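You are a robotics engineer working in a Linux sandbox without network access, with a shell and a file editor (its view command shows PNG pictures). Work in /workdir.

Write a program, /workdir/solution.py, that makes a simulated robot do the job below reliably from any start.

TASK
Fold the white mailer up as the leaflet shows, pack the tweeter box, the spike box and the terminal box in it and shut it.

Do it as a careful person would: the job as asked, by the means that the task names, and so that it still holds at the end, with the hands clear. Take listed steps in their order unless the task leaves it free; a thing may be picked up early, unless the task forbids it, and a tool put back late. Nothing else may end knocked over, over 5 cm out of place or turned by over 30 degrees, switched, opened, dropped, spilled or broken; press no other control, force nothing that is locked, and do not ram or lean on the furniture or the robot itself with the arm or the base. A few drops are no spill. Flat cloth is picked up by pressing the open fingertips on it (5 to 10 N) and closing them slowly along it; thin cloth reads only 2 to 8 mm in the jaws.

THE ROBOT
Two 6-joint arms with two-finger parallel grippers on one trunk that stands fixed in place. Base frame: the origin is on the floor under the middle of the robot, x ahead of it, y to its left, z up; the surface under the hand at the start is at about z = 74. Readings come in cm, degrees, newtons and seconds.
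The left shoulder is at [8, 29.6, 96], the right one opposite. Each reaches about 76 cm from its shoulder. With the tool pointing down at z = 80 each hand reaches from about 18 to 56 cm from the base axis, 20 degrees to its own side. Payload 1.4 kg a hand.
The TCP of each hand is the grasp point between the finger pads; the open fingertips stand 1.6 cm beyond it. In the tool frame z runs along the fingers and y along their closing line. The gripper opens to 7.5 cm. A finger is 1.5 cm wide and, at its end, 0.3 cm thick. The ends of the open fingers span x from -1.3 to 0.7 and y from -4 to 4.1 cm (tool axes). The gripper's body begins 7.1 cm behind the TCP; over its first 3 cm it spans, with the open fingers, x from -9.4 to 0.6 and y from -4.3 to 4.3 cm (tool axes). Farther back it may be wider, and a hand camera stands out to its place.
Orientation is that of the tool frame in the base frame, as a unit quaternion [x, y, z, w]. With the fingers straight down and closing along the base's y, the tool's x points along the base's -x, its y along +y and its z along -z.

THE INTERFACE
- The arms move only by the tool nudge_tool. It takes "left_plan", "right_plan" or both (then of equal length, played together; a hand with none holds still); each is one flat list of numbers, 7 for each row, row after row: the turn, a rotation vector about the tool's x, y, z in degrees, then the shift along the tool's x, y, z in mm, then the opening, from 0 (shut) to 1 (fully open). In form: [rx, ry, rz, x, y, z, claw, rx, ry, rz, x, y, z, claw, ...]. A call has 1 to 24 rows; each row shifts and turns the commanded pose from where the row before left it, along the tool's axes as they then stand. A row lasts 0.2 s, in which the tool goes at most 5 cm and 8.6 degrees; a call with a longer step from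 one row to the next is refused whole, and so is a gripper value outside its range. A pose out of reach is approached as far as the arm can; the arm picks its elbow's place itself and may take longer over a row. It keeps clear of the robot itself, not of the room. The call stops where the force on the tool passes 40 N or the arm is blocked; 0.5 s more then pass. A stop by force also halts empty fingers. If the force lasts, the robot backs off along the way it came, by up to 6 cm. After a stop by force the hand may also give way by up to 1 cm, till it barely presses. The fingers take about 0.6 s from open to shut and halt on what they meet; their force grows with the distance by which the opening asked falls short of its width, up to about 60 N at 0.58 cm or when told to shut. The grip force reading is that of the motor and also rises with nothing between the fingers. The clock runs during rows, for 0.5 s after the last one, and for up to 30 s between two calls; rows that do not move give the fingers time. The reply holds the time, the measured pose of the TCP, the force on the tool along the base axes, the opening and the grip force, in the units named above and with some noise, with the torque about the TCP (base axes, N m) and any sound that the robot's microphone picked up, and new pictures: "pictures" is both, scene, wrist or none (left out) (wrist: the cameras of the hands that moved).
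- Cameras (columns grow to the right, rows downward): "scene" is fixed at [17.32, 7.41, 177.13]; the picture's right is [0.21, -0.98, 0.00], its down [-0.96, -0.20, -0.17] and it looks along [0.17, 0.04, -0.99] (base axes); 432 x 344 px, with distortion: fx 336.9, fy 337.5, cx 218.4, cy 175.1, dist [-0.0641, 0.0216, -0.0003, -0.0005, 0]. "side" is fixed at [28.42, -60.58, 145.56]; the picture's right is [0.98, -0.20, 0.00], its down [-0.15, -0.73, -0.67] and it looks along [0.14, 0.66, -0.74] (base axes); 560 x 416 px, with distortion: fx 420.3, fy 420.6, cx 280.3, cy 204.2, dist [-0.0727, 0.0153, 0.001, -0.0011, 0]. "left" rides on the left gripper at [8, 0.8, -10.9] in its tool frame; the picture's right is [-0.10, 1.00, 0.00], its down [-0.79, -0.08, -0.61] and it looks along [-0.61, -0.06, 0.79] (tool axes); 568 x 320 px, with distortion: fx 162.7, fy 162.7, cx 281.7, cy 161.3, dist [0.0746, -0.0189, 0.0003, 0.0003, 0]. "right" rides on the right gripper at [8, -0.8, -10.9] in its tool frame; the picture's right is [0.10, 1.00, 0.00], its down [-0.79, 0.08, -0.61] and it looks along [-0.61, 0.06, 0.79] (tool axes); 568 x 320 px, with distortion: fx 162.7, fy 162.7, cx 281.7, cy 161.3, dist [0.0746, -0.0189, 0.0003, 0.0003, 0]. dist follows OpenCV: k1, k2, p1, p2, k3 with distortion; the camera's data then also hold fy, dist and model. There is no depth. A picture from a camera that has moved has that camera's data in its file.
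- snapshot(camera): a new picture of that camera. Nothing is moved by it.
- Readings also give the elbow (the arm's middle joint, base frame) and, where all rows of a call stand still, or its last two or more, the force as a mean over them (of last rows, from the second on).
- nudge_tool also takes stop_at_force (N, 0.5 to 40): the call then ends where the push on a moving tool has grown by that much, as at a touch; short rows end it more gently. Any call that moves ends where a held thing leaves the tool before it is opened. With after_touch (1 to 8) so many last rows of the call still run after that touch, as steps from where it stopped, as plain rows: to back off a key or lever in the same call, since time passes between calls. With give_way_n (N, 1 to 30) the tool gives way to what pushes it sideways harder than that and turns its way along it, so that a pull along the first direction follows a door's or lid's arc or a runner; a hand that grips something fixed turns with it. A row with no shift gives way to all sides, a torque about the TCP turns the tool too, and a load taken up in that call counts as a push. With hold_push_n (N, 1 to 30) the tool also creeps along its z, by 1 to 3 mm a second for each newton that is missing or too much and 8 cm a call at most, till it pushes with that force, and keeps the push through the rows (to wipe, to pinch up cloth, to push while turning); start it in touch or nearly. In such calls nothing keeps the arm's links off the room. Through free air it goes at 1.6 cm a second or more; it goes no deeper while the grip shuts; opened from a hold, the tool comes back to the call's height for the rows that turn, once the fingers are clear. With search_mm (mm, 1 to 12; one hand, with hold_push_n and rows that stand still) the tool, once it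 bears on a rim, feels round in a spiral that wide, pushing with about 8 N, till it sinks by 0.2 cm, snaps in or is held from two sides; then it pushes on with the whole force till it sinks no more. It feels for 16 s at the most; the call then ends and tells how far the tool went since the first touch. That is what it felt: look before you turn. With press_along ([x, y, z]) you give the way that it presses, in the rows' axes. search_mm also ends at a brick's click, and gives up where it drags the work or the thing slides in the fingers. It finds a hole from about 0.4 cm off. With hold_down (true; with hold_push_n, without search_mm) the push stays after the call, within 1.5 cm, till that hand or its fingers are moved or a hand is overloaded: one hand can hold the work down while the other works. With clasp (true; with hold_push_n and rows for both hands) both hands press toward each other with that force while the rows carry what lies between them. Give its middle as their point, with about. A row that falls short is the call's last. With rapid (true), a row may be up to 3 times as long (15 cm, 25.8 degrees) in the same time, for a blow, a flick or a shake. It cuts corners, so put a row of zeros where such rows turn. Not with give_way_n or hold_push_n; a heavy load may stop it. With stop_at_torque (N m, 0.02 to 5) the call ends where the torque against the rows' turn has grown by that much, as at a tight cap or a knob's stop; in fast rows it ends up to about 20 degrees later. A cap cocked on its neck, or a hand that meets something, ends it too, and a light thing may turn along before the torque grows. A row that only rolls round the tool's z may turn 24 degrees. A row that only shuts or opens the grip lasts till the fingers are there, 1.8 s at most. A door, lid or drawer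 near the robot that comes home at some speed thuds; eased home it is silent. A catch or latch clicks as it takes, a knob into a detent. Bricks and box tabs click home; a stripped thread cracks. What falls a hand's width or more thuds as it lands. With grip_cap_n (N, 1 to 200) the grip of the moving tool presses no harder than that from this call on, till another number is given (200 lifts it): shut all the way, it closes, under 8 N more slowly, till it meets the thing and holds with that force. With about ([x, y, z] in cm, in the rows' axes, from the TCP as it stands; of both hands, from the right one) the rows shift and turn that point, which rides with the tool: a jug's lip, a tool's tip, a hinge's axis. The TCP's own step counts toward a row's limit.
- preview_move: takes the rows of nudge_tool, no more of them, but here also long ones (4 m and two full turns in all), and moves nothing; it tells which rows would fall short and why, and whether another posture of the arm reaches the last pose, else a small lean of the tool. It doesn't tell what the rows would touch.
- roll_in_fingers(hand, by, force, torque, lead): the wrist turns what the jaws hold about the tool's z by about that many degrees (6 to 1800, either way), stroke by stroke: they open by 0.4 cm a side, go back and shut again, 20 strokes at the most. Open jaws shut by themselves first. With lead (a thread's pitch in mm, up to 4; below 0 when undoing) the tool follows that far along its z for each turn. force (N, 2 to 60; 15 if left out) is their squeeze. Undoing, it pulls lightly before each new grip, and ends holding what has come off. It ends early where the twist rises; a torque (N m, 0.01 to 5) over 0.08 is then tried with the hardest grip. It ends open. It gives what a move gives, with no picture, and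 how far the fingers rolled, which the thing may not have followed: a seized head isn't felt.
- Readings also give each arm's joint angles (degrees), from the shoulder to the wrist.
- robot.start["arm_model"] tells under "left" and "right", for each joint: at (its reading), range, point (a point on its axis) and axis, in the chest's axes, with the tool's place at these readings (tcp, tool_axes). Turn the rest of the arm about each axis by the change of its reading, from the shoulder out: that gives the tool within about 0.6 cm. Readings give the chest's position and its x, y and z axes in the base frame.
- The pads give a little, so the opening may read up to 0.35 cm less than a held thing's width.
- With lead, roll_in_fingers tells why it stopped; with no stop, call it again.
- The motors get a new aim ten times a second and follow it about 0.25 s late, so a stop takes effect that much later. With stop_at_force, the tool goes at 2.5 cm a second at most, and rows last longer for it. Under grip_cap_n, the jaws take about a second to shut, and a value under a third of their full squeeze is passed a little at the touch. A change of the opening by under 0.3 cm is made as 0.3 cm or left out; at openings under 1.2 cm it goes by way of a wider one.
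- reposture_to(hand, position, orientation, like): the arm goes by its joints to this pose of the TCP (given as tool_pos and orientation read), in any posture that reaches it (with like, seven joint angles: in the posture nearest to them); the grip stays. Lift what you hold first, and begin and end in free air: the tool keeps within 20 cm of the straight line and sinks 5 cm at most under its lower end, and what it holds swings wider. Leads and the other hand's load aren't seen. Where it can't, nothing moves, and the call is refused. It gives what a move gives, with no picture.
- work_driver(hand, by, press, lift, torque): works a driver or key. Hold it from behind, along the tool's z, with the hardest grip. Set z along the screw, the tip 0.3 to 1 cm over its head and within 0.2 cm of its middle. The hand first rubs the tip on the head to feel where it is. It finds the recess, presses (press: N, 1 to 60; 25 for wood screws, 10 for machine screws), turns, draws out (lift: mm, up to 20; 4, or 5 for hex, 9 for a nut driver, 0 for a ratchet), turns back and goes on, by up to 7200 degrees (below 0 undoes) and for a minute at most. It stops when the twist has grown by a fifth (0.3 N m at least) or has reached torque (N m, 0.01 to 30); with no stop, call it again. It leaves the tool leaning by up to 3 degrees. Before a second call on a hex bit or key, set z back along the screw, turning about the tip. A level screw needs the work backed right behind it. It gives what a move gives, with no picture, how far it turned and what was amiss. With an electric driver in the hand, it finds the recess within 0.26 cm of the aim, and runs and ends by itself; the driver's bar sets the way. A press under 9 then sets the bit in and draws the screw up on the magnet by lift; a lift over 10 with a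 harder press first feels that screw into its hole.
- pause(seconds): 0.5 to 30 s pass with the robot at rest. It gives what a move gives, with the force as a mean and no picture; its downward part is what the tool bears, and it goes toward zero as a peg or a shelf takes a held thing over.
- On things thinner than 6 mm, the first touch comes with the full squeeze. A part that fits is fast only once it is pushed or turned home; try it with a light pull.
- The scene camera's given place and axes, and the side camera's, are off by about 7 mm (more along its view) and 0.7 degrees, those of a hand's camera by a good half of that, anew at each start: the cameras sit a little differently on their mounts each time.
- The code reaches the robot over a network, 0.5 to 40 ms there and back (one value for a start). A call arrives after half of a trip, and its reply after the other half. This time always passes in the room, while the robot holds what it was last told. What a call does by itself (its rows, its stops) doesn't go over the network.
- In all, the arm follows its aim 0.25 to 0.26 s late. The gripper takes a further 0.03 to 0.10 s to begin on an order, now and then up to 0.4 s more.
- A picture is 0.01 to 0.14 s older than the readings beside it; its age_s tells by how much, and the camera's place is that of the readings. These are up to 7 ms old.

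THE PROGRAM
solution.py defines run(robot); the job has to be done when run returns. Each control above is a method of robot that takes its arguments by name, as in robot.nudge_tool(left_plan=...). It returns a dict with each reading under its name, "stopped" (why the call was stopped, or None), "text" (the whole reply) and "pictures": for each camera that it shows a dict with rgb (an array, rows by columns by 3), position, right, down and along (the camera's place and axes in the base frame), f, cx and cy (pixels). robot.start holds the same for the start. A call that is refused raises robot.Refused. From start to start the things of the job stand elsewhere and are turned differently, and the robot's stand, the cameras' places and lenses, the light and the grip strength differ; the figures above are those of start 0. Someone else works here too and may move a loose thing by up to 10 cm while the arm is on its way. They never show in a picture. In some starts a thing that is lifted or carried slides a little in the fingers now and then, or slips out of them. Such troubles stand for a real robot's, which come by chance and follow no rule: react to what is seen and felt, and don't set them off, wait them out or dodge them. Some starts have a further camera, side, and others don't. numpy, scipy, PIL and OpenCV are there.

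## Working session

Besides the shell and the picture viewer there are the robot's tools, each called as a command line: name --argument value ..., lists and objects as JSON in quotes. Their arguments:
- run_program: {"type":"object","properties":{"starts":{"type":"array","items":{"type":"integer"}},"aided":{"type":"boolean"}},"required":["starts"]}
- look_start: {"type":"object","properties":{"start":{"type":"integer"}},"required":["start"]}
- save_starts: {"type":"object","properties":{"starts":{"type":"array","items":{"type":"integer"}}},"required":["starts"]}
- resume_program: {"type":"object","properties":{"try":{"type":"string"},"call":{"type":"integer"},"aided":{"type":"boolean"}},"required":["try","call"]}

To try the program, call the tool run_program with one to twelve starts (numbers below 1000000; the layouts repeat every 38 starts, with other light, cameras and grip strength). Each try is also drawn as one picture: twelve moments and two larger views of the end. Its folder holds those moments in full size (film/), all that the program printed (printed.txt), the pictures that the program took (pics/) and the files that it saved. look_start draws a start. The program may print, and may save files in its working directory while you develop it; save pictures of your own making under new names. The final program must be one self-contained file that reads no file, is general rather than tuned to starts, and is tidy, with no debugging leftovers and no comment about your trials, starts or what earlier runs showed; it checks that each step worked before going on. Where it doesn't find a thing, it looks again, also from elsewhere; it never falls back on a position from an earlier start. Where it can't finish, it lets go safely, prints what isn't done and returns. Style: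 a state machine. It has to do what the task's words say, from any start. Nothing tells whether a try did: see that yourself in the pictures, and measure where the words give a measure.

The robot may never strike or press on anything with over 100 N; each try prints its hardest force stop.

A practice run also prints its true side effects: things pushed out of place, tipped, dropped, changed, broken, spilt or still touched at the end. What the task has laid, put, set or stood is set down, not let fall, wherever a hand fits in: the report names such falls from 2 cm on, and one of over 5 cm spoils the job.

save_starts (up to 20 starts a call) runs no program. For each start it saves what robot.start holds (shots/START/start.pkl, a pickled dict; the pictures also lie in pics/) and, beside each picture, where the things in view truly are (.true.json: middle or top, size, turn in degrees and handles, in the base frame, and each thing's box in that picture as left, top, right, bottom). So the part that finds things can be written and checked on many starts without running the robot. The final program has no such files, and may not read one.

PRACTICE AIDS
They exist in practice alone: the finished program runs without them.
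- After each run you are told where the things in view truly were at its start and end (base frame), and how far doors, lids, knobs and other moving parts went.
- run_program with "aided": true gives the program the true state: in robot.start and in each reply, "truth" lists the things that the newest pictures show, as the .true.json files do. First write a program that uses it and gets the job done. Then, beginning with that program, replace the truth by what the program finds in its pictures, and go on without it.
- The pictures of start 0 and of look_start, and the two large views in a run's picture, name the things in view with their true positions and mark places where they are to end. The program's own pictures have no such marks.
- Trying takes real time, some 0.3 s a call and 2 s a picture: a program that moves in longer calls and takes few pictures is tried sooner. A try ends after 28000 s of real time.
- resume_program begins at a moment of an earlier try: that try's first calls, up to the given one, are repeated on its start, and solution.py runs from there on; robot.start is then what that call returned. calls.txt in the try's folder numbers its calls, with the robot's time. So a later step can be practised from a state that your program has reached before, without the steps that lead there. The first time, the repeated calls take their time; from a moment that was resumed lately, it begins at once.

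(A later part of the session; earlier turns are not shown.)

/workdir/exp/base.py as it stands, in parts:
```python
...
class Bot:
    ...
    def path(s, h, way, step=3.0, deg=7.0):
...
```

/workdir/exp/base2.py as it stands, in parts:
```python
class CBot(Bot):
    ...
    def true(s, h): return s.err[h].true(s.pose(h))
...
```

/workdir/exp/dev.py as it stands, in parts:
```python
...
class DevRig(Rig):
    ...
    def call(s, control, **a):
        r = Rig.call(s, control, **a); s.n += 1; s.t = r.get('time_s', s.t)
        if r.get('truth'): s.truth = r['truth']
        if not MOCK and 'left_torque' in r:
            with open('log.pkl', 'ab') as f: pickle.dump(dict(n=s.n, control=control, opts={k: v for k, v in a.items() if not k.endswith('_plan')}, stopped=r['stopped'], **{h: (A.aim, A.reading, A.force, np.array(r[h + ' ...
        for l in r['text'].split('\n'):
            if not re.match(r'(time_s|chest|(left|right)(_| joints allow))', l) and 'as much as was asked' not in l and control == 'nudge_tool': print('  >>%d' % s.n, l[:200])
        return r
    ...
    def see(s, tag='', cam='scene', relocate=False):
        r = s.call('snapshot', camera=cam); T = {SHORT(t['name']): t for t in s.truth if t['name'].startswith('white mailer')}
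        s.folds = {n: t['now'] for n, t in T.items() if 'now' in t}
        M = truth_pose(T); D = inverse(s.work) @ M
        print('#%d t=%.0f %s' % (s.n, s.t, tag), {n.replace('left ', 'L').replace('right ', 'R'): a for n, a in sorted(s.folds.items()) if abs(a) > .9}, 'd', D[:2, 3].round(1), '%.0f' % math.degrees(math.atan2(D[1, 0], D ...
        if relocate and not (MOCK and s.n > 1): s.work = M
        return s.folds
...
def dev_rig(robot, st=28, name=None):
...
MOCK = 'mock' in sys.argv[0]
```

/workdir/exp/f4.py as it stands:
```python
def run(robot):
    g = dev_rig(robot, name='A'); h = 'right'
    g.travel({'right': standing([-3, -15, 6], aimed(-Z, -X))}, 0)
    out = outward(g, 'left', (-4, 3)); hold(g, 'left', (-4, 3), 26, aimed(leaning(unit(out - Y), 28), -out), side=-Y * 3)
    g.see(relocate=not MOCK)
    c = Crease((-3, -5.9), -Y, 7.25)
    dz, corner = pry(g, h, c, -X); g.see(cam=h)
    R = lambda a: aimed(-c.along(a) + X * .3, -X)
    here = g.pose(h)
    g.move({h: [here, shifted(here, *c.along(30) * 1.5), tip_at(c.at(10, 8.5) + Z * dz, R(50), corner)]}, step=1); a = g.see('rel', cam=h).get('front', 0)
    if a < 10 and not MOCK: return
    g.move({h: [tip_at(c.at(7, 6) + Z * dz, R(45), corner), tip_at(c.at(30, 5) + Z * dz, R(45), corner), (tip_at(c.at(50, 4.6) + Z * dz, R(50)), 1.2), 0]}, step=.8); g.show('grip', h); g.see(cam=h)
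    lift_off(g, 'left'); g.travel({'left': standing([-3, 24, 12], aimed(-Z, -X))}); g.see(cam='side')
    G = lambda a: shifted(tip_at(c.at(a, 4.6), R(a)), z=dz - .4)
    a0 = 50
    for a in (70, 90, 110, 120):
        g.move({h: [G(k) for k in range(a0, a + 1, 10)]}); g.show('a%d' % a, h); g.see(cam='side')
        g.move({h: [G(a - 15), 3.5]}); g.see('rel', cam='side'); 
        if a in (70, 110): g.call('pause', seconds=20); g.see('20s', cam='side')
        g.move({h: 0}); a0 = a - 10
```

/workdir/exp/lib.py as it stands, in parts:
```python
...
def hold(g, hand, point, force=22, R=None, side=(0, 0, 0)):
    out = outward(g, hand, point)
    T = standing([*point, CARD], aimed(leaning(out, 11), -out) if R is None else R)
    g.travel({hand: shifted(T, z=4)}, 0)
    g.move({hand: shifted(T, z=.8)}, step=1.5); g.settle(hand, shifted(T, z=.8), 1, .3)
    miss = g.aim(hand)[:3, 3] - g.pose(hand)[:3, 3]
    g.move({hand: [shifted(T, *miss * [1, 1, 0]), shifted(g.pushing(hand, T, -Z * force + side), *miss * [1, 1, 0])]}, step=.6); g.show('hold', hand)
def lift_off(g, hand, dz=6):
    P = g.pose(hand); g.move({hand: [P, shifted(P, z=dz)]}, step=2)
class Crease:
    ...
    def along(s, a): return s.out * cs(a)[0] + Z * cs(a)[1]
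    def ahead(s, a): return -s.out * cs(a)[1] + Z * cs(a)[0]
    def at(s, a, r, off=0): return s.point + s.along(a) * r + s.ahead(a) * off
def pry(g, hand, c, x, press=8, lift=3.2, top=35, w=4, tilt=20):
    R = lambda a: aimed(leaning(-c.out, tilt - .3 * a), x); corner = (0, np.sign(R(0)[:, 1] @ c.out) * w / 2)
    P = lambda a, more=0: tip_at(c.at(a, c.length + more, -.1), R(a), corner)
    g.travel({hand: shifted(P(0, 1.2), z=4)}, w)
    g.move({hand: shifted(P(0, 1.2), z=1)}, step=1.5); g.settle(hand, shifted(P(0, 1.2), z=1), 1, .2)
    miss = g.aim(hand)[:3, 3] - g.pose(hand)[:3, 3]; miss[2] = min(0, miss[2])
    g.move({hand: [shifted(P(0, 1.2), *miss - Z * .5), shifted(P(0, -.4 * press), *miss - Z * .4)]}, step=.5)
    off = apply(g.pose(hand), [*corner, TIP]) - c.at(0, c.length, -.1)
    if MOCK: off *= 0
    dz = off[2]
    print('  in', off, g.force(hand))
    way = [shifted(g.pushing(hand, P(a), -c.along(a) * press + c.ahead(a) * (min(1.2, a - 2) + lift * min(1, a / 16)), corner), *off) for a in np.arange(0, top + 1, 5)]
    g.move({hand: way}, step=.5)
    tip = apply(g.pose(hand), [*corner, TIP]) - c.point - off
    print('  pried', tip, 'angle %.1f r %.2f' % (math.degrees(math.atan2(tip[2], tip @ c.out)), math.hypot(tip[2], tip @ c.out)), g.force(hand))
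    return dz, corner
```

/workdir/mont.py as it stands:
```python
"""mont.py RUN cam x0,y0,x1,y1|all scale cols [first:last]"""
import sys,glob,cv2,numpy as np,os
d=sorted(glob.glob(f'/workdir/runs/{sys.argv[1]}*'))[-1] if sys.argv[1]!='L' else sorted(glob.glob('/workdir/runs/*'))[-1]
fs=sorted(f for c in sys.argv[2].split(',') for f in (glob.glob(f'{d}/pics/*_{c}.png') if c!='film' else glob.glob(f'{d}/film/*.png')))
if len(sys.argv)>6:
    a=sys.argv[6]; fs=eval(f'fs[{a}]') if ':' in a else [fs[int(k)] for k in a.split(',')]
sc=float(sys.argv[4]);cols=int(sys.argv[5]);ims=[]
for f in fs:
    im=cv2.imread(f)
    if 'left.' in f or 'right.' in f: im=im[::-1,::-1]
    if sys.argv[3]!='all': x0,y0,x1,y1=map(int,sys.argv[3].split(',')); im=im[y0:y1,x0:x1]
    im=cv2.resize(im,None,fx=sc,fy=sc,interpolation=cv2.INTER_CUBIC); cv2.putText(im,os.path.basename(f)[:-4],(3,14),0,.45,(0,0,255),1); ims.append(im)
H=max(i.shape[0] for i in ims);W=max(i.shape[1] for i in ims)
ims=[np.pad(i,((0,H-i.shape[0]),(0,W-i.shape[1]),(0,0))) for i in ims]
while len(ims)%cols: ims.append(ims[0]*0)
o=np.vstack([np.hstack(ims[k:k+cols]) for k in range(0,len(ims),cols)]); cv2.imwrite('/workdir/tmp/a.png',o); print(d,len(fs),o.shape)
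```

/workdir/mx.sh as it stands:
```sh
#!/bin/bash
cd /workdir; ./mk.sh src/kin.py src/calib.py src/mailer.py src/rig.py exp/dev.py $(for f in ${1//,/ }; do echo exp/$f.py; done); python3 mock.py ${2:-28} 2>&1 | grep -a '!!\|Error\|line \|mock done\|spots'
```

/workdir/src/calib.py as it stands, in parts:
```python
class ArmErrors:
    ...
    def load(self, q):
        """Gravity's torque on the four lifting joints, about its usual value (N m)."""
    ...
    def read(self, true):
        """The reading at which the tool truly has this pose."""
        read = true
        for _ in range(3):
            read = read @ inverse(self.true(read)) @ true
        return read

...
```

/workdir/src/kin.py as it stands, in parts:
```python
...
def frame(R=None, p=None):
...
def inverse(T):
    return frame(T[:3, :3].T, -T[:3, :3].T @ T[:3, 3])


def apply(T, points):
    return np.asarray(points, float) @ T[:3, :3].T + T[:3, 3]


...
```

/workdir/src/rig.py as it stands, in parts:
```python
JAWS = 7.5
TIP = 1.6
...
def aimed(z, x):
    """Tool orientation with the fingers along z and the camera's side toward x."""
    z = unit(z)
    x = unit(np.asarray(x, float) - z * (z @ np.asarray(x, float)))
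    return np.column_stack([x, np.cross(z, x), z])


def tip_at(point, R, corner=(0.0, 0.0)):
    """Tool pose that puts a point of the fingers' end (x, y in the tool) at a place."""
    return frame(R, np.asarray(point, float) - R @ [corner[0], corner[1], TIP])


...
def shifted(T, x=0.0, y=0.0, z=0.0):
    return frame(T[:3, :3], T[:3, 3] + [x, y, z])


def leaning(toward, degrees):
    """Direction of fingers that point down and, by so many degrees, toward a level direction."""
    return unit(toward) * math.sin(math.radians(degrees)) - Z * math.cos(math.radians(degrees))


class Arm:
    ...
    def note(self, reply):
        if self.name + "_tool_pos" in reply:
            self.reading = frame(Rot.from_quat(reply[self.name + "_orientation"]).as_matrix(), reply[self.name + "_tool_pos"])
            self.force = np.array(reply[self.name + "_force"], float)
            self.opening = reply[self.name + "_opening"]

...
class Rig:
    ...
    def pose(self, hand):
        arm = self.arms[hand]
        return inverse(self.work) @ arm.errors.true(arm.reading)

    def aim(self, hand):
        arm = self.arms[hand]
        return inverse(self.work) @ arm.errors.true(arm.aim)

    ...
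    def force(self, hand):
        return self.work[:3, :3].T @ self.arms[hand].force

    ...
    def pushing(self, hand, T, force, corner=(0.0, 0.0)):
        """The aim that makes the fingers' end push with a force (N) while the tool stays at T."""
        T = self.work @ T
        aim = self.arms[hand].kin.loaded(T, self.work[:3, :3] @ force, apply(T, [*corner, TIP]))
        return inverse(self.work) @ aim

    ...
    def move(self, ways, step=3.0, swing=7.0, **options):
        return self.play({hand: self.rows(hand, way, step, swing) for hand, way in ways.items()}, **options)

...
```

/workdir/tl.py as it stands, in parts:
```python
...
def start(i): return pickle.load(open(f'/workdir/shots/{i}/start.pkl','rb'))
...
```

resume_program --try "024_start28" --call 21 --aided true

```text
start 28: the program ran to its end; ended at 60 s after 14 calls; force stops 0; side effects: mailer is still touched; picture: runs/032_start28/film.png
truly, at the start (base frame, cm): white mailer middle [35.5, 1.8, 74.1], turned -90.0 degrees; tweeter box middle [50.2, 34.7, 74.9], turned 11.0 degrees; white mailer inside top [35.9, 1.8, 74.3], turned -90.0 degrees; spike box middle [58.6, -23.6, 74.8], turned 80.0 degrees; terminal box middle [41.7, -29.9, 74.8], turned 43.0 degrees; white mailer left outer wall middle [35.4, 15.8, 74.1], turned to -0.0 degrees (shut 90.0, open 0.0); white mailer left front ear middle [26.0, 14.4, 74.1], turned to -0.0 degrees (shut 90.0, open 0.0); white mailer left wall top middle [35.4, 19.8, 74.1], turned to 0.0 degrees (shut 90.0, open 0.0); red lead middle [36.4, -63.0, 74.3]; white mailer front wall middle [25.9, 1.8, 74.1], turned to -0.0 degrees (shut 90.0, open 0.0); white mailer left back ear middle [44.8, 14.5, 74.1], turned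 to 0.0 degrees (shut 90.0, open 0.0); white mailer left inner wall middle [35.4, 23.7, 74.1], turned to 0.0 degrees (shut 90.0, open 0.0); white mailer back wall middle [45.0, 1.8, 74.1], turned to -0.0 degrees (shut 90.0, open 0.0); red plug middle [48.8, -60.6, 74.7], turned -90.0 degrees; red plug middle [48.8, -65.4, 74.7], turned -90.0 degrees; white mailer right front ear middle [26.1, -10.9, 74.1], turned to -0.0 degrees (shut 90.0, open 0.0)
truly, at the end (base frame, cm): white mailer middle [35.6, -3.6, 74.1], turned -1.0 degrees; tweeter box middle [50.2, 34.7, 74.9], turned 11.0 degrees; white mailer inside top [35.6, -3.2, 74.3], turned -1.0 degrees; spike box middle [58.6, -23.6, 74.8], turned 80.0 degrees; terminal box middle [41.7, -29.9, 74.8], turned 43.0 degrees; white mailer front wall middle [35.4, -13.1, 74.2], turned to 0.5 degrees (shut 90.0, open 0.0); white mailer back wall middle [35.8, 6.0, 74.1], turned to 0.0 degrees (shut 90.0, open 0.0); white mailer left back ear middle [23.1, 6.0, 74.2], turned to 0.1 degrees (shut 90.0, open 0.0); white mailer left outer wall middle [21.6, -3.3, 74.2], turned to 0.1 degrees (shut 90.0, open 0.0); white mailer left front ear middle [22.8, -12.8, 74.2], turned to 0.1 degrees (shut 90.0, open 0.0); white mailer left wall top middle [17.6, -3.3, 74.2], turned to 0.0 degrees (shut 90.0, open 0.0); white mailer lid middle [35.9, 15.4, 74.2], turned to -0.0 degrees (shut 90.0, open 0.0); white mailer right front ear middle [48.1, -13.2, 74.2], turned to 0.0 degrees (shut 90.0, open 0.0); white mailer left lid wing middle [24.0, 15.5, 74.2], turned to 0.1 degrees (shut 90.0, open 0.0); white mailer left inner wall middle [13.7, -3.2, 74.2], turned to 0.0 degrees (shut 90.0, open 0.0); white mailer right back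 ear middle [48.4, 5.6, 74.2], turned to 0.1 degrees (shut 90.0, open 0.0)
truly, parts that move: white mailer left outer wall turns from 90 (shut) to 0 (open) degrees: -0 at the start, -0.3 to 0.1 on the way, 0.1 at the end; white mailer left front ear turns from 90 (shut) to 0 (open) degrees: -0 at the start, -0 to 0.1 on the way, 0.1 at the end; white mailer left wall top turns from 90 (shut) to 0 (open) degrees: 0 at the start, 0 to 0 on the way, 0 at the end; white mailer front wall turns from 90 (shut) to 0 (open) degrees: -0 at the start, -0 to 0.5 on the way, 0.5 at the end; white mailer left back ear turns from 90 (shut) to 0 (open) degrees: 0 at the start, 0 to 0.1 on the way, 0.1 at the end; white mailer left inner wall turns from 90 (shut) to 0 (open) degrees: 0 at the start, 0 to 0 on the way, 0 at the end; white mailer back wall turns from 90 (shut) to 0 (open) degrees: -0 at the start, -0.1 to -0 on the way, 0 at the end; white mailer right front ear turns from 90 (shut) to 0 (open) degrees: -0 at the start, -0 to -0 on the way, 0 at the end
  hold l tip [-5.1   3.21 -0.31] aim [-10.02   9.58  -5.42] F [-0.2  3.9 26.6] g 0.0
#27 t=46  {} d [0. 0.] -0 
  in [-0.02 -0.75  0.23] [ -0.4  -11.11  12.7 ]
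  pried [ 1.24 -1.6   5.35] angle 73.3 r 5.58 [-0.18 -0.9  -0.7 ]
#33 t=57  {} d [0. 0.] -0 
#35 t=60 rel {} d [0. 0.] -0
```

```bash
cd /workdir && python3 - <<'E'
s=open('exp/lib.py').read()
s=s.replace("w=4, tilt=20","w=7.5, tilt=13").replace("tilt - .3 * a","tilt")
s=s.replace("shifted(P(0, -.4 * press), *miss - Z * .4)]","shifted(g.pushing(hand, P(0, -.5), -c.out * press - Z * 2, corner), *miss)]")
open('exp/lib.py','w').write(s)
s=open('exp/f4.py').read()
s=s.replace("tip_at(c.at(10, 8.5) + Z * dz, R(50), corner)]","(tip_at(c.at(10, 8.5) + Z * dz, R(50), (0, np.sign(corner[1]) * 2)), 4)]")
s=s.replace("    if a < 10 and","    corner = (0, np.sign(corner[1]) * 2)\n    if a < 10 and")
open('exp/f4.py','w').write(s)
E
./mx.sh lib,f4
```

```text
mock done 25 calls 43.3
```

resume_program --try "024_start28" --call 21 --aided true

```text
start 28: the program ran to its end; ended at 60 s after 14 calls; force stops 0; side effects: mailer is still touched; picture: runs/033_start28/film.png
truly, at the start (base frame, cm): white mailer middle [35.5, 1.8, 74.1], turned -90.0 degrees; tweeter box middle [50.2, 34.7, 74.9], turned 11.0 degrees; white mailer inside top [35.9, 1.8, 74.3], turned -90.0 degrees; spike box middle [58.6, -23.6, 74.8], turned 80.0 degrees; terminal box middle [41.7, -29.9, 74.8], turned 43.0 degrees; white mailer left outer wall middle [35.4, 15.8, 74.1], turned to -0.0 degrees (shut 90.0, open 0.0); white mailer left front ear middle [26.0, 14.4, 74.1], turned to -0.0 degrees (shut 90.0, open 0.0); white mailer left wall top middle [35.4, 19.8, 74.1], turned to 0.0 degrees (shut 90.0, open 0.0); red lead middle [36.4, -63.0, 74.3]; white mailer front wall middle [25.9, 1.8, 74.1], turned to -0.0 degrees (shut 90.0, open 0.0); white mailer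 left back ear middle [44.8, 14.5, 74.1], turned to 0.0 degrees (shut 90.0, open 0.0); white mailer left inner wall middle [35.4, 23.7, 74.1], turned to 0.0 degrees (shut 90.0, open 0.0); white mailer back wall middle [45.0, 1.8, 74.1], turned to -0.0 degrees (shut 90.0, open 0.0); red plug middle [48.8, -60.6, 74.7], turned -90.0 degrees; red plug middle [48.8, -65.4, 74.7], turned -90.0 degrees; white mailer right front ear middle [26.1, -10.9, 74.1], turned to -0.0 degrees (shut 90.0, open 0.0)
truly, at the end (base frame, cm): white mailer middle [35.6, -3.6, 74.1], turned -1.0 degrees; tweeter box middle [50.2, 34.7, 74.9], turned 11.0 degrees; white mailer inside top [35.6, -3.2, 74.3], turned -1.0 degrees; spike box middle [58.6, -23.6, 74.8], turned 80.0 degrees; terminal box middle [41.7, -29.9, 74.8], turned 43.0 degrees; white mailer front wall middle [35.4, -13.1, 74.2], turned to 0.1 degrees (shut 90.0, open 0.0); white mailer back wall middle [35.8, 6.0, 74.1], turned to 0.0 degrees (shut 90.0, open 0.0); white mailer left back ear middle [23.1, 6.1, 74.2], turned to 0.1 degrees (shut 90.0, open 0.0); white mailer left outer wall middle [21.6, -3.3, 74.2], turned to 0.0 degrees (shut 90.0, open 0.0); white mailer left front ear middle [22.8, -12.8, 74.2], turned to 0.1 degrees (shut 90.0, open 0.0); white mailer left wall top middle [17.6, -3.3, 74.2], turned to 0.0 degrees (shut 90.0, open 0.0); white mailer lid middle [35.9, 15.4, 74.2], turned to 0.0 degrees (shut 90.0, open 0.0); white mailer right front ear middle [48.0, -13.2, 74.2], turned to 0.0 degrees (shut 90.0, open 0.0); white mailer left lid wing middle [24.0, 15.6, 74.2], turned to 0.1 degrees (shut 90.0, open 0.0); white mailer left inner wall middle [13.7, -3.2, 74.2], turned to 0.0 degrees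 (shut 90.0, open 0.0); white mailer right back ear middle [48.4, 5.6, 74.2], turned to 0.1 degrees (shut 90.0, open 0.0)
truly, parts that move: white mailer left outer wall turns from 90 (shut) to 0 (open) degrees: -0 at the start, -0.3 to -0 on the way, 0 at the end; white mailer left front ear turns from 90 (shut) to 0 (open) degrees: -0 at the start, -0 to 0.1 on the way, 0.1 at the end; white mailer left wall top turns from 90 (shut) to 0 (open) degrees: 0 at the start, 0 to 0 on the way, 0 at the end; white mailer front wall turns from 90 (shut) to 0 (open) degrees: -0 at the start, -0 to 0.1 on the way, 0.1 at the end; white mailer left back ear turns from 90 (shut) to 0 (open) degrees: 0 at the start, 0 to 0.1 on the way, 0.1 at the end; white mailer left inner wall turns from 90 (shut) to 0 (open) degrees: 0 at the start, 0 to 0 on the way, 0 at the end; white mailer back wall turns from 90 (shut) to 0 (open) degrees: -0 at the start, -0.1 to -0 on the way, 0 at the end; white mailer right front ear turns from 90 (shut) to 0 (open) degrees: -0 at the start, -0 to -0 on the way, 0 at the end
  hold l tip [-5.07  3.22 -0.27] aim [-10.05   9.57  -5.42] F [ 0.1  4.5 26.8] g 0.0
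#27 t=46  {} d [0. 0.] -0 
  in [0.1  0.49 0.27] [-0.82 -9.72  8.3 ]
  pried [ 1.17 -2.51  4.73] angle 62.1 r 5.36 [ 0.93 -1.68 -1.4 ]
#33 t=56  {} d [-0. -0.] -0 
#35 t=60 rel {} d [0. 0.] -0
```

```bash
cd /workdir && python3 - <<'E'
s=open('exp/lib.py').read()
s=s.replace("""    g.move({hand: way}, step=.5)
    tip = apply(g.pose(hand), [*corner, TIP]) - c.point - off
    print('  pried', tip, 'angle %.1f r %.2f' % (math.degrees(math.atan2(tip[2], tip @ c.out)), math.hypot(tip[2], tip @ c.out)), g.force(hand))
""","""    for W in way:
        g.move({hand: W}, step=.3)
        tip = apply(g.pose(hand), [*corner, TIP]) - c.point - off; z = g.pose(hand)[:3, 2]
        g.see('angle %.1f r %.2f tilt %.1f %s' % (math.degrees(math.atan2(tip[2], tip @ c.out)), math.hypot(tip[2], tip @ c.out), math.degrees(math.atan2(-z @ c.out, -z[2])), g.force(hand)), cam=hand)
        if math.hypot(tip[2], tip @ c.out) < c.length - 1 and not MOCK: break
""")
open('exp/lib.py','w').write(s)
E
./mx.sh lib,f4
```

```text
mock done 32 calls 48.0
```

resume_program --try "024_start28" --call 21 --aided true

```text
start 28: the program ran to its end; ended at 61 s after 21 calls; force stops 0; side effects: mailer is still touched; picture: runs/034_start28/film.png
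truly, at the start (base frame, cm): white mailer middle [35.5, 1.8, 74.1], turned -90.0 degrees; tweeter box middle [50.2, 34.7, 74.9], turned 11.0 degrees; white mailer inside top [35.9, 1.8, 74.3], turned -90.0 degrees; spike box middle [58.6, -23.6, 74.8], turned 80.0 degrees; terminal box middle [41.7, -29.9, 74.8], turned 43.0 degrees; white mailer left outer wall middle [35.4, 15.8, 74.1], turned to -0.0 degrees (shut 90.0, open 0.0); white mailer left front ear middle [26.0, 14.4, 74.1], turned to -0.0 degrees (shut 90.0, open 0.0); white mailer left wall top middle [35.4, 19.8, 74.1], turned to 0.0 degrees (shut 90.0, open 0.0); red lead middle [36.4, -63.0, 74.3]; white mailer front wall middle [25.9, 1.8, 74.1], turned to -0.0 degrees (shut 90.0, open 0.0); white mailer left back ear middle [44.8, 14.5, 74.1], turned to 0.0 degrees (shut 90.0, open 0.0); white mailer left inner wall middle [35.4, 23.7, 74.1], turned to 0.0 degrees (shut 90.0, open 0.0); white mailer back wall middle [45.0, 1.8, 74.1], turned to -0.0 degrees (shut 90.0, open 0.0); red plug middle [48.8, -60.6, 74.7], turned -90.0 degrees; red plug middle [48.8, -65.4, 74.7], turned -90.0 degrees; white mailer right front ear middle [26.1, -10.9, 74.1], turned to -0.0 degrees (shut 90.0, open 0.0)
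truly, at the end (base frame, cm): white mailer middle [35.6, -3.6, 74.1], turned -1.0 degrees; tweeter box middle [50.2, 34.7, 74.9], turned 11.0 degrees; white mailer inside top [35.6, -3.2, 74.3], turned -1.0 degrees; spike box middle [58.6, -23.6, 74.8], turned 80.0 degrees; terminal box middle [41.7, -29.9, 74.8], turned 43.0 degrees; white mailer front wall middle [35.4, -13.1, 74.2], turned to 0.1 degrees (shut 90.0, open 0.0); white mailer back wall middle [35.8, 6.0, 74.1], turned to 0.0 degrees (shut 90.0, open 0.0); white mailer left back ear middle [23.1, 6.1, 74.2], turned to 0.1 degrees (shut 90.0, open 0.0); white mailer left outer wall middle [21.6, -3.3, 74.2], turned to 0.0 degrees (shut 90.0, open 0.0); white mailer left front ear middle [22.8, -12.8, 74.2], turned to 0.1 degrees (shut 90.0, open 0.0); white mailer left wall top middle [17.6, -3.3, 74.2], turned to 0.0 degrees (shut 90.0, open 0.0); white mailer lid middle [35.9, 15.3, 74.2], turned to -0.0 degrees (shut 90.0, open 0.0); white mailer right front ear middle [48.0, -13.2, 74.2], turned to 0.0 degrees (shut 90.0, open 0.0); white mailer left lid wing middle [24.0, 15.6, 74.2], turned to 0.1 degrees (shut 90.0, open 0.0); white mailer left inner wall middle [13.7, -3.2, 74.2], turned to 0.0 degrees (shut 90.0, open 0.0); white mailer right back ear middle [48.4, 5.6, 74.2], turned to 0.1 degrees (shut 90.0, open 0.0)
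truly, parts that move: white mailer left outer wall turns from 90 (shut) to 0 (open) degrees: -0 at the start, -0.3 to -0 on the way, 0 at the end; white mailer left front ear turns from 90 (shut) to 0 (open) degrees: -0 at the start, -0 to 0.1 on the way, 0.1 at the end; white mailer left wall top turns from 90 (shut) to 0 (open) degrees: 0 at the start, 0 to 0 on the way, 0 at the end; white mailer front wall turns from 90 (shut) to 0 (open) degrees: -0 at the start, -0 to 12.2 on the way, 0.1 at the end; white mailer left back ear turns from 90 (shut) to 0 (open) degrees: 0 at the start, 0 to 0.1 on the way, 0.1 at the end; white mailer left inner wall turns from 90 (shut) to 0 (open) degrees: 0 at the start, 0 to 0 on the way, 0 at the end; white mailer back wall turns from 90 (shut) to 0 (open) degrees: -0 at the start, -0.1 to -0 on the way, 0 at the end; white mailer right front ear turns from 90 (shut) to 0 (open) degrees: -0 at the start, -0 to -0 on the way, 0 at the end
  hold l tip [-5.07  3.22 -0.27] aim [-10.05   9.57  -5.42] F [ 0.1  4.5 26.8] g 0.0
#27 t=46  {} d [0. 0.] -0 
  in [-0.06  0.48  0.26] [-1.63 -9.43  5.9 ]
#33 t=54 angle 1.5 r 7.29 tilt 12.9 [-0.86 -7.42 -0.2 ] {'front': 2.1} d [0. 0.] -0 
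#35 t=56 angle 6.8 r 7.27 tilt 12.6 [ 0.27 -9.1  -2.7 ] {'front': 7.2} d [0. 0.] -0 
#37 t=57 angle 11.9 r 7.29 tilt 12.7 [ 0.32 -6.6  -2.8 ] {'front': 12.2} d [0. 0.] -0 
#39 t=58 angle 45.5 r 4.50 tilt 20.8 [ 0.81 -0.59 -1.2 ] {} d [-0. -0.] -0 
#40 t=58  {} d [-0. -0.] -0 
#42 t=61 rel {} d [0. 0.] -0
```

```bash
cd /workdir && sed -i "s/press=8, lift=3.2, top=35/press=13, lift=3.2, top=40/" exp/lib.py && sed -i "s/side=-Y \* 3/side=-Y * 6/" exp/f4.py && ./mx.sh lib,f4
```

```text
mock done 33 calls 49.49999999999999
```

resume_program --try "024_start28" --call 21 --aided true

```text
start 28: the program ran to its end; ended at 133 s after 60 calls; force stops 0; side effects: none; picture: runs/035_start28/film.png
truly, at the start (base frame, cm): white mailer middle [35.5, 1.8, 74.1], turned -90.0 degrees; tweeter box middle [50.2, 34.7, 74.9], turned 11.0 degrees; white mailer inside top [35.9, 1.8, 74.3], turned -90.0 degrees; spike box middle [58.6, -23.6, 74.8], turned 80.0 degrees; terminal box middle [41.7, -29.9, 74.8], turned 43.0 degrees; white mailer left outer wall middle [35.4, 15.8, 74.1], turned to -0.0 degrees (shut 90.0, open 0.0); white mailer left front ear middle [26.0, 14.4, 74.1], turned to -0.0 degrees (shut 90.0, open 0.0); white mailer left wall top middle [35.4, 19.8, 74.1], turned to 0.0 degrees (shut 90.0, open 0.0); red lead middle [36.4, -63.0, 74.3]; white mailer front wall middle [25.9, 1.8, 74.1], turned to -0.0 degrees (shut 90.0, open 0.0); white mailer left back ear middle [44.8, 14.5, 74.1], turned to 0.0 degrees (shut 90.0, open 0.0); white mailer left inner wall middle [35.4, 23.7, 74.1], turned to 0.0 degrees (shut 90.0, open 0.0); white mailer back wall middle [45.0, 1.8, 74.1], turned to -0.0 degrees (shut 90.0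, open 0.0); red plug middle [48.8, -60.6, 74.7], turned -90.0 degrees; red plug middle [48.8, -65.4, 74.7], turned -90.0 degrees; white mailer right front ear middle [26.1, -10.9, 74.1], turned to -0.0 degrees (shut 90.0, open 0.0)
truly, at the end (base frame, cm): white mailer middle [36.0, 0.6, 74.2], turned 0.0 degrees; tweeter box middle [50.2, 34.7, 74.9], turned 11.0 degrees; white mailer inside top [36.0, 1.0, 74.3], turned 0.0 degrees; spike box middle [58.6, -23.6, 74.8], turned 80.0 degrees; terminal box middle [41.7, -29.9, 74.8], turned 43.0 degrees; white mailer front wall middle [36.0, -8.2, 76.3], turned to 35.8 degrees (shut 90.0, open 0.0); white mailer left front ear middle [23.3, -8.1, 76.2], turned to 0.1 degrees (shut 90.0, open 0.0); white mailer lid middle [36.1, 19.5, 74.2], turned to 0.0 degrees (shut 90.0, open 0.0); white mailer left outer wall middle [22.0, 0.6, 74.1], turned to -0.1 degrees (shut 90.0, open 0.0); white mailer tuck flap middle [36.1, 28.6, 74.2], turned to 0.1 degrees (shut 90.0, open 0.0); white mailer left lid wing middle [24.2, 19.6, 74.2], turned to 0.1 degrees (shut 90.0, open 0.0); white mailer right front ear middle [48.6, -8.2, 76.2], turned to -0.0 degrees (shut 90.0, open 0.0); white mailer back wall middle [36.0, 10.2, 74.2], turned to -0.0 degrees (shut 90.0, open 0.0); white mailer left wall top middle [18.0, 0.7, 74.1], turned to 0.0 degrees (shut 90.0, open 0.0); white mailer left back ear middle [23.4, 10.1, 74.2], turned to 0.1 degrees (shut 90.0, open 0.0); white mailer right lid wing middle [48.0, 19.5, 74.2], turned to 0.0 degrees (shut 90.0, open 0.0)
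truly, parts that move: white mailer left outer wall turns from 90 (shut) to 0 (open) degrees: -0 at the start, -0.3 to 0.2 on the way, -0.1 at the end; white mailer left front ear turns from 90 (shut) to 0 (open) degrees: -0 at the start, -0 to 0.1 on the way, 0.1 at the end; white mailer left wall top turns from 90 (shut) to 0 (open) degrees: 0 at the start, 0 to 0 on the way, 0 at the end; white mailer front wall turns from 90 (shut) to 0 (open) degrees: -0 at the start, -0 to 76.1 on the way, 35.8 at the end; white mailer left back ear turns from 90 (shut) to 0 (open) degrees: 0 at the start, 0 to 0.1 on the way, 0.1 at the end; white mailer left inner wall turns from 90 (shut) to 0 (open) degrees: 0 at the start, 0 to 0 on the way, 0 at the end; white mailer back wall turns from 90 (shut) to 0 (open) degrees: -0 at the start, -0.1 to 0.4 on the way, -0 at the end; white mailer right front ear turns from 90 (shut) to 0 (open) degrees: -0 at the start, -0 to -0 on the way, -0 at the end
  hold l tip [-4.72  2.78  0.05] aim [-9.38  7.52 -4.99] F [ 0.3  5.4 24.1] g 0.0
#27 t=45  {} d [0. 0.] -0 
  in [0.12 0.61 0.28] [  0.74 -13.29   8.1 ]
#33 t=54 angle 2.3 r 7.27 tilt 13.0 [ -1.48 -12.33  -0.9 ] {'front': 2.9} d [0. 0.] -0 
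#35 t=56 angle 7.3 r 7.26 tilt 12.6 [  1.1  -11.08  -1.2 ] {'front': 7.4} d [0. 0.] -0 
#37 t=57 angle 12.1 r 7.25 tilt 12.6 [ -0.69 -11.61  -1.2 ] {'front': 12.4} d [0. 0.] -0 
#39 t=58 angle 16.5 r 7.25 tilt 12.7 [  0.02 -11.9   -2.6 ] {'front': 16.9} d [0. 0.] -0 
#41 t=59 angle 22.0 r 7.23 tilt 13.0 [ -0.68 -12.11  -0.5 ] {'front': 22.3} d [0. 0.] -0 
#43 t=60 angle 26.7 r 7.24 tilt 12.9 [ -0.79 -11.72  -0.3 ] {'front': 27.4} d [0. 0.] -0 
#45 t=61 angle 31.7 r 7.26 tilt 13.0 [ -1.38 -11.93   1.2 ] {'front': 32.2} d [0. 0.] -0 
#47 t=62 angle 35.0 r 7.24 tilt 13.1 [ -0.69 -11.51   1.6 ] {'front': 35.8} d [0. 0.] -0 
#49 t=63 angle 35.1 r 7.24 tilt 13.1 [ -0.31 -10.61   2.  ] {'front': 35.9} d [0. 0.] -0 
#50 t=63  {'front': 35.9} d [0. 0.] -0 
#52 t=67 rel {'front': 14.3} d [0. 0.] -0 
  grip r tip [-2.45 -9.12  4.3 ] aim [-3.   -8.86  3.96] F [-0.3 -2.1 -0.2] g 0.26
#54 t=70  {'front': 48.2} d [0. 0.] -0 
#57 t=74  {'front': 47.6} d [-0.   0.1] 0 
  a70 r tip [-2.18 -6.92  5.08] aim [-3.   -7.47  4.36] F [-1.3 -1.3  1.5] g 0.26
#59 t=76  {'front': 65.6} d [0.2 1.1] 1 
#61 t=77 rel {'front': 31.4} d [0.1 1.7] 0 
#63 t=98 20s {'front': 31.0} d [0.1 1.7] 0 
  a90 r tip [-2.19 -4.21  6.77] aim [-3.   -5.9   4.63] F [-2.8 -1.2  8.9] g 0.24
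#66 t=101  {'front': 76.1} d [0.3 3.4] 1 
#68 t=102 rel {'front': 35.8} d [0.3 4.2] 1 
  a110 r tip [-2.55 -4.4   4.98] aim [-3.   -4.33  4.36] F [-2.2 -1.6  0. ] g 0.0
#71 t=105  {'front': 35.8} d [0.3 4.2] 1 
#73 t=107 rel {'front': 35.8} d [0.3 4.2] 1 
#75 t=127 20s {'front': 35.8} d [0.3 4.2] 1 
  a120 r tip [-2.57 -3.59  4.66] aim [-3.   -3.6   4.02] F [-1.6 -2.6 -0.5] g 0.0
#78 t=130  {'front': 35.8} d [0.3 4.2] 1 
#80 t=132 rel {'front': 35.8} d [0.3 4.2] 1
```

```bash
cd /workdir && sed -n '18,26p;50,56p' runs/035_start28/calls.txt | cut -c1-160; python3 mont.py 035 side 120,60,460,330 1.1 3 0:6
```

```text
18 33.0 s nudge_tool
19 33.9 s nudge_tool
20 35.5 s nudge_tool
21 35.5 s snapshot
22 37.7 s nudge_tool
23 39.6 s nudge_tool
24 40.7 s nudge_tool
25 41.5 s nudge_tool
26 45.4 s nudge_tool
50 63.0 s snapshot
51 66.6 s nudge_tool
52 66.6 s snapshot
53 69.6 s nudge_tool
54 69.6 s snapshot
55 72.0 s nudge_tool
56 73.9 s nudge_tool
/workdir/runs/035_start28 6 (594, 1122, 3)
```

View /workdir/tmp/a.png

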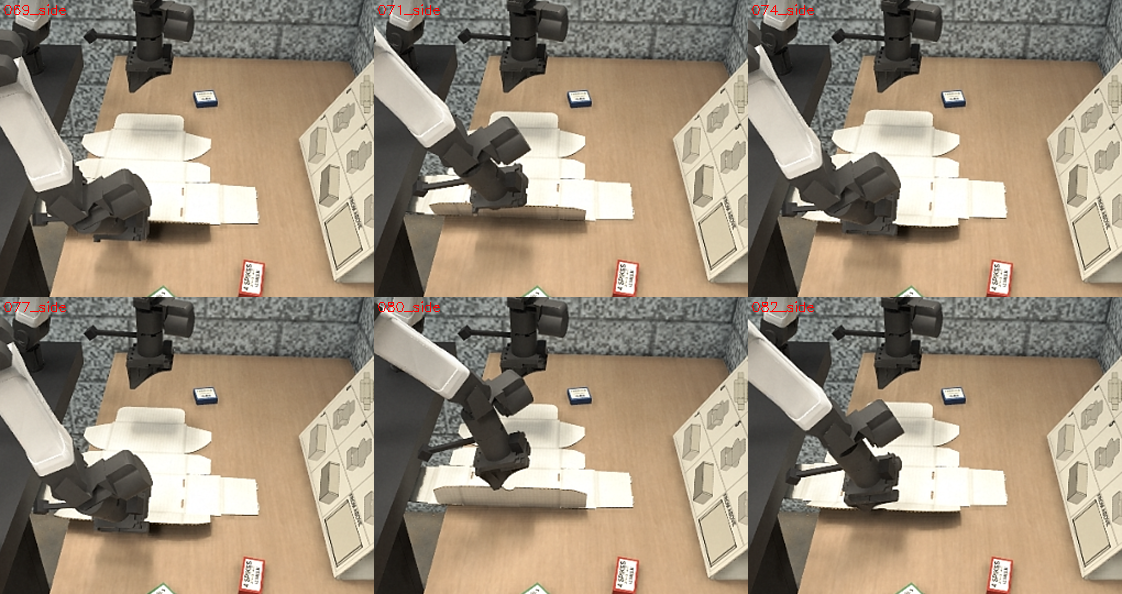

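```bash
cd /workdir && python3 - <<'E'
s=open('exp/dev.py').read()
s=s.replace("""        if not MOCK and 'left_torque' in r:
            with open('log.pkl', 'ab') as f: pickle.dump(dict(n=s.n, control=control,""","""        if not MOCK and 'left_torque' in r:
            with open('log.pkl', 'ab') as f: pickle.dump(dict(n=s.n, work=s.work, claws={h: A.claw for h, A in s.arms.items()}, control=control,""")
s+='''def resume_rig(robot, run, n, st=28):
    import glob
    g = dev_rig(robot, st, 'A'); f = open(glob.glob(f'/workdir/runs/{run}*/log.pkl')[0], 'rb')
    while True:
        try: e = pickle.load(f)
        except EOFError: break
        if e['n'] > n: break
        d = e
    g.n = n; g.work = d.get('work', g.work)
    for h, A in g.arms.items():
        A.aim, A.reading, A.force = d[h][:3]
        if d['stopped']: A.aim = A.reading
        if not MOCK: A.note(robot.start)
        A.claw = d['claws'][h] if 'claws' in d else min(1, A.opening / JAWS)
        if MOCK: robot.T[h] = A.aim.copy()
    return g
'''
open('exp/dev.py','w').write(s)
E
cat > exp/f5.py <<'E'
def run(robot):
    g = resume_rig(robot, '035', 52); h = 'right'; g.arms['left'].claw = 0; g.arms[h].claw = 4 / 7.5
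    lift_off(g, 'left', 3)
    hold(g, 'left', (-3, 3.5), 28, aimed(leaning(-Y + .2 * X, 28), -X), side=-Y * 4)
    c = Crease((-3, -5.9), -Y, 7.25); dz = .28
    tilt = lambda a: np.interp(a, [0, 90, 150], [52, 55, 35])
    P = lambda a, r=6: shifted(tip_at(c.at(a, r, -.3), aimed(leaning(Y, tilt(a)), -X)), z=dz)
    W = lambda a: g.pushing(h, P(a), c.ahead(a) * min(10, 3 + a * .075))
    g.move({h: [(P(6, 8.5), 0), P(6)]}, step=.8)
    a0 = 14
    for a, wait in ((70, 0), (70, 20), (95, 0), (115, 0), (135, 0), (135, 20), (155, 0), (175, 0)):
        g.move({h: [W(k) for k in range(int(a0), a - 4, 8)] + [W(a)]}, step=1.2)
        if wait: g.call('pause', seconds=wait)
        z = g.pose(h)[:3, 2]; g.see('a%d F_t %.1f' % (a, g.force(h) @ c.ahead(a)), cam=h)
        back = max(8, .45 * a - 16)
        g.move({h: [P(k) for k in np.arange(a, back, -10)] + [P(back)]}, step=1.5); a0 = g.see('rel %.1f' % (g.force(h) @ c.ahead(back)), cam=h).get('front', back)
E
./mx.sh lib,f5
```

```text
mock done 22 calls 65.40000000000002
```

resume_program --try "035_start28" --call 52 --aided true

```text
start 28: the program ran to its end; ended at 169 s after 40 calls; force stops 0; side effects: mailer is still touched; picture: runs/036_start28/film.png
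truly, at the start (base frame, cm): white mailer middle [35.5, 1.8, 74.1], turned -90.0 degrees; tweeter box middle [50.2, 34.7, 74.9], turned 11.0 degrees; white mailer inside top [35.9, 1.8, 74.3], turned -90.0 degrees; spike box middle [58.6, -23.6, 74.8], turned 80.0 degrees; terminal box middle [41.7, -29.9, 74.8], turned 43.0 degrees; white mailer left outer wall middle [35.4, 15.8, 74.1], turned to -0.0 degrees (shut 90.0, open 0.0); white mailer left front ear middle [26.0, 14.4, 74.1], turned to -0.0 degrees (shut 90.0, open 0.0); white mailer left wall top middle [35.4, 19.8, 74.1], turned to 0.0 degrees (shut 90.0, open 0.0); red lead middle [36.4, -63.0, 74.3]; white mailer front wall middle [25.9, 1.8, 74.1], turned to -0.0 degrees (shut 90.0, open 0.0); white mailer left back ear middle [44.8, 14.5, 74.1], turned to 0.0 degrees (shut 90.0, open 0.0); white mailer left inner wall middle [35.4, 23.7, 74.1], turned to 0.0 degrees (shut 90.0, open 0.0); white mailer back wall middle [45.0, 1.8, 74.1], turned to -0.0 degrees (shut 90.0, open 0.0); red plug middle [48.8, -60.6, 74.7], turned -90.0 degrees; red plug middle [48.8, -65.4, 74.7], turned -90.0 degrees; white mailer right front ear middle [26.1, -10.9, 74.1], turned to -0.0 degrees (shut 90.0, open 0.0)
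truly, at the end (base frame, cm): white mailer middle [35.6, -3.6, 74.1], turned -1.0 degrees; tweeter box middle [50.2, 34.7, 74.9], turned 11.0 degrees; white mailer inside top [35.6, -3.2, 74.3], turned -1.0 degrees; spike box middle [58.6, -23.6, 74.8], turned 80.0 degrees; terminal box middle [41.7, -29.9, 74.8], turned 43.0 degrees; white mailer front wall middle [35.5, -12.8, 75.8], turned to 27.0 degrees (shut 90.0, open 0.0); white mailer back wall middle [35.7, 5.9, 74.1], turned to 0.0 degrees (shut 90.0, open 0.0); white mailer left back ear middle [23.1, 6.0, 74.2], turned to 0.1 degrees (shut 90.0, open 0.0); white mailer left front ear middle [22.8, -12.5, 75.7], turned to 0.0 degrees (shut 90.0, open 0.0); white mailer left outer wall middle [21.6, -3.4, 74.2], turned to 0.2 degrees (shut 90.0, open 0.0); white mailer lid middle [35.9, 15.3, 74.2], turned to -0.0 degrees (shut 90.0, open 0.0); white mailer left wall top middle [17.6, -3.4, 74.2], turned to -0.0 degrees (shut 90.0, open 0.0); white mailer right front ear middle [48.1, -12.8, 75.7], turned to -0.0 degrees (shut 90.0, open 0.0); white mailer right back ear middle [48.4, 5.6, 74.2], turned to 0.1 degrees (shut 90.0, open 0.0); white mailer left lid wing middle [23.9, 15.5, 74.2], turned to 0.1 degrees (shut 90.0, open 0.0); white mailer right outer wall middle [49.6, -3.8, 74.2], turned to 0.0 degrees (shut 90.0, open 0.0)
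truly, parts that move: white mailer left outer wall turns from 90 (shut) to 0 (open) degrees: -0 at the start, -0.3 to 0.2 on the way, 0.2 at the end; white mailer left front ear turns from 90 (shut) to 0 (open) degrees: -0 at the start, -0 to 0.1 on the way, 0 at the end; white mailer left wall top turns from 90 (shut) to 0 (open) degrees: 0 at the start, 0 to 0 on the way, -0 at the end; white mailer front wall turns from 90 (shut) to 0 (open) degrees: -0 at the start, -0 to 77.3 on the way, 27 at the end; white mailer left back ear turns from 90 (shut) to 0 (open) degrees: 0 at the start, 0 to 0.1 on the way, 0.1 at the end; white mailer left inner wall turns from 90 (shut) to 0 (open) degrees: 0 at the start, 0 to 0 on the way, 0 at the end; white mailer back wall turns from 90 (shut) to 0 (open) degrees: -0 at the start, -0.1 to 0.1 on the way, 0 at the end; white mailer right front ear turns from 90 (shut) to 0 (open) degrees: -0 at the start, -0 to -0 on the way, -0 at the end
  hold l tip [-3.58  4.07 -0.44] aim [-8.12 10.35 -6.53] F [ 1.7  3.8 28.1] g 0.0
#60 t=82 a70 F_t -3.8 {'front': 74.2} d [0. 0.] 0 
#62 t=84 rel 1.0 {'front': 34.8} d [0. 0.] 0 
#65 t=107 a70 F_t -0.9 {'front': 36.3} d [0. 0.] 0 
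#67 t=109 rel 1.4 {'front': 18.5} d [0. 0.] -0 
#69 t=112 a95 F_t -0.7 {'front': 27.0} d [0. 0.] -0 
#71 t=114 rel 0.8 {'front': 27.0} d [0. 0.] -0 
#73 t=118 a115 F_t 1.0 {'front': 27.0} d [0. 0.] -0 
#75 t=120 rel 1.0 {'front': 27.0} d [ 0. -0.] 0 
#77 t=124 a135 F_t -1.6 {'front': 27.0} d [ 0. -0.] 0 
#79 t=126 rel 1.8 {'front': 27.0} d [ 0. -0.] 0 
#82 t=150 a135 F_t -0.6 {'front': 27.0} d [ 0. -0.] 0 
#84 t=153 rel 0.3 {'front': 27.0} d [ 0. -0.] 0 
#86 t=157 a155 F_t -0.6 {'front': 27.0} d [ 0. -0.] 0 
#88 t=161 rel 1.0 {'front': 27.0} d [ 0. -0.] 0 
#90 t=165 a175 F_t -8.8 {'front': 27.0} d [ 0. -0.] 0 
#92 t=169 rel -0.2 {'front': 27.0} d [ 0. -0.] 0
```

```bash
cd /workdir && cat > tmp/lg.py <<'E'
import pickle,numpy as np,sys,glob
sys.path.insert(0,'/workdir'); import solution as S, tl
np.set_printoptions(precision=2,suppress=True,linewidth=200)
f=open(glob.glob(f'/workdir/runs/{sys.argv[1]}*/log.pkl')[0],'rb'); a,b=int(sys.argv[2]),int(sys.argv[3]); hs=sys.argv[4:] or S.HANDS
st=tl.start(28); A={h:S.Arm(h,st,S.frame(None,[0,0,96])) for h in S.HANDS}
for h,x in pickle.load(open('/workdir/tmp/x28.pkl','rb')).items(): A[h].errors.x=x
while True:
    try: d=pickle.load(f)
    except EOFError: break
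    W=S.inverse(d['work']); t=lambda h,k: S.apply(W@A[h].errors.true(d[h][k]),[0,0,1.6])
    if a<=d['n']<=b: print(d['n'],*[f"{h[0]}{'*' if d[h][4] else ' '} {t(h,1)} aim {t(h,0)} F {(W[:3,:3]@d[h][2]).round(1)}" for h in hs])
E
python3 tmp/lg.py 036 57 70 right; python3 mont.py 036 right all 1 2 0:4
```

```text
57 r  [ -2.24 -12.77   3.62] aim [ -2.99 -12.73   3.2 ] F [0.1 0.2 1.8]
58 r* [ -2.37 -12.08   0.95] aim [ -3.   -11.9    0.76] F [ 0.1 -0.1  0.1]
59 r* [-2.54 -7.49  6.52] aim [-3.22 -6.44  8.15] F [ 0.7 -2.8 -3.4]
61 r* [ -2.66 -11.47   2.31] aim [ -3.   -11.76   1.74] F [-0.6  0.2  1. ]
63 r* [-2.57 -7.18  7.63] aim [-3.22 -6.44  8.15] F [ 0.4 -4.4 -1. ]
64 r  [-2.87 -6.63  8.1 ] aim [-3.22 -6.44  8.15] F [-0.9 -0.8 -0.5]
66 r* [ -2.68 -11.38   2.6 ] aim [ -3.   -11.76   1.74] F [0.2 0.1 1.4]
68 r* [-3.06 -4.07  8.03] aim [-3.31 -3.93  7.77] F [ 0.3 -0.7 -0.4]
70 r* [ -2.73 -11.16   3.5 ] aim [ -3.   -11.39   2.86] F [ 0.1 -0.2  1. ]
/workdir/runs/036_start28 4 (640, 1136, 3)
```

View /workdir/tmp/a.png

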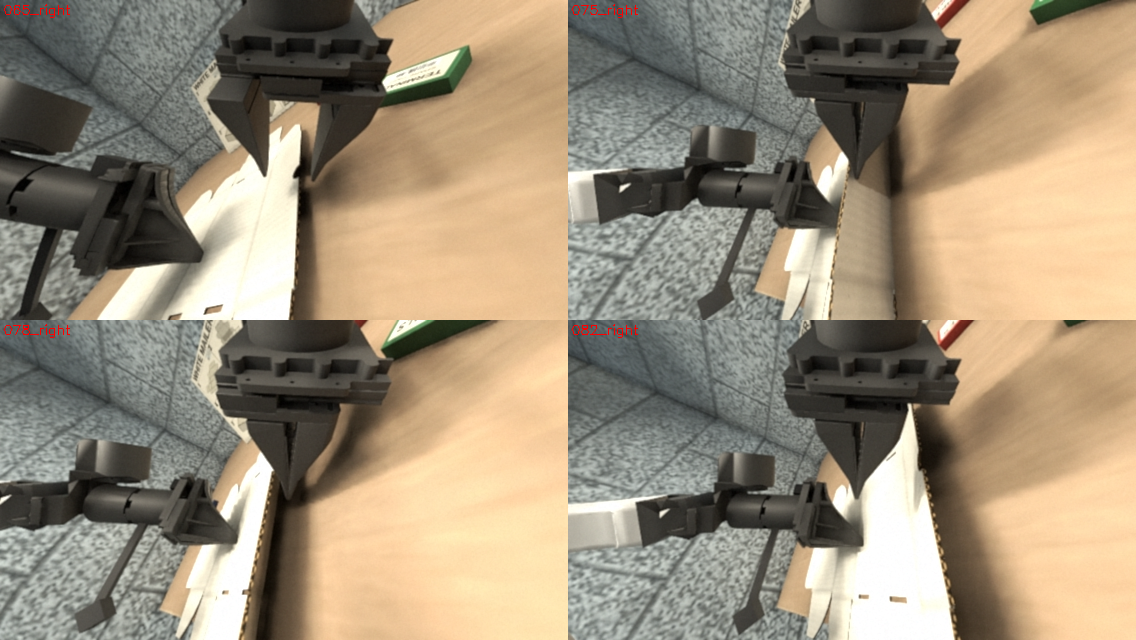

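```bash
cd /workdir && python3 - <<'E'
s=open('exp/f5.py').read()
a=s.index("    lift_off"); b=s.index("    c = Crease")
s=s[:a]+s[b:]
s=s.replace("resume_rig(robot, '035', 52); h = 'right'; g.arms['left'].claw = 0; g.arms[h].claw = 4 / 7.5","resume_rig(robot, '036', 62); h = 'right'")
s=s.replace("lambda a, r=6","lambda a, r=5.2").replace("min(10, 3 + a * .075)","3.5").replace("    g.move({h: [(P(6, 8.5), 0), P(6)]}, step=.8)\n","").replace("a0 = 14","a0 = 30").replace("(70, 0), ","").replace("back = max(8, .45 * a - 16)","back = .4 * a - 10")
s=s.replace("g.see('a%d F_t %.1f' % (a, g.force(h) @ c.ahead(a)), cam=h)","g.see('a%d F_t %.1f r %.1f' % (a, g.force(h) @ c.ahead(a), (g.tip(h) - c.point) @ c.along(a)), cam=h)")
open('exp/f5.py','w').write(s)
E
./mx.sh lib,f5
```

```text
mock done 15 calls 46.300000000000004
```

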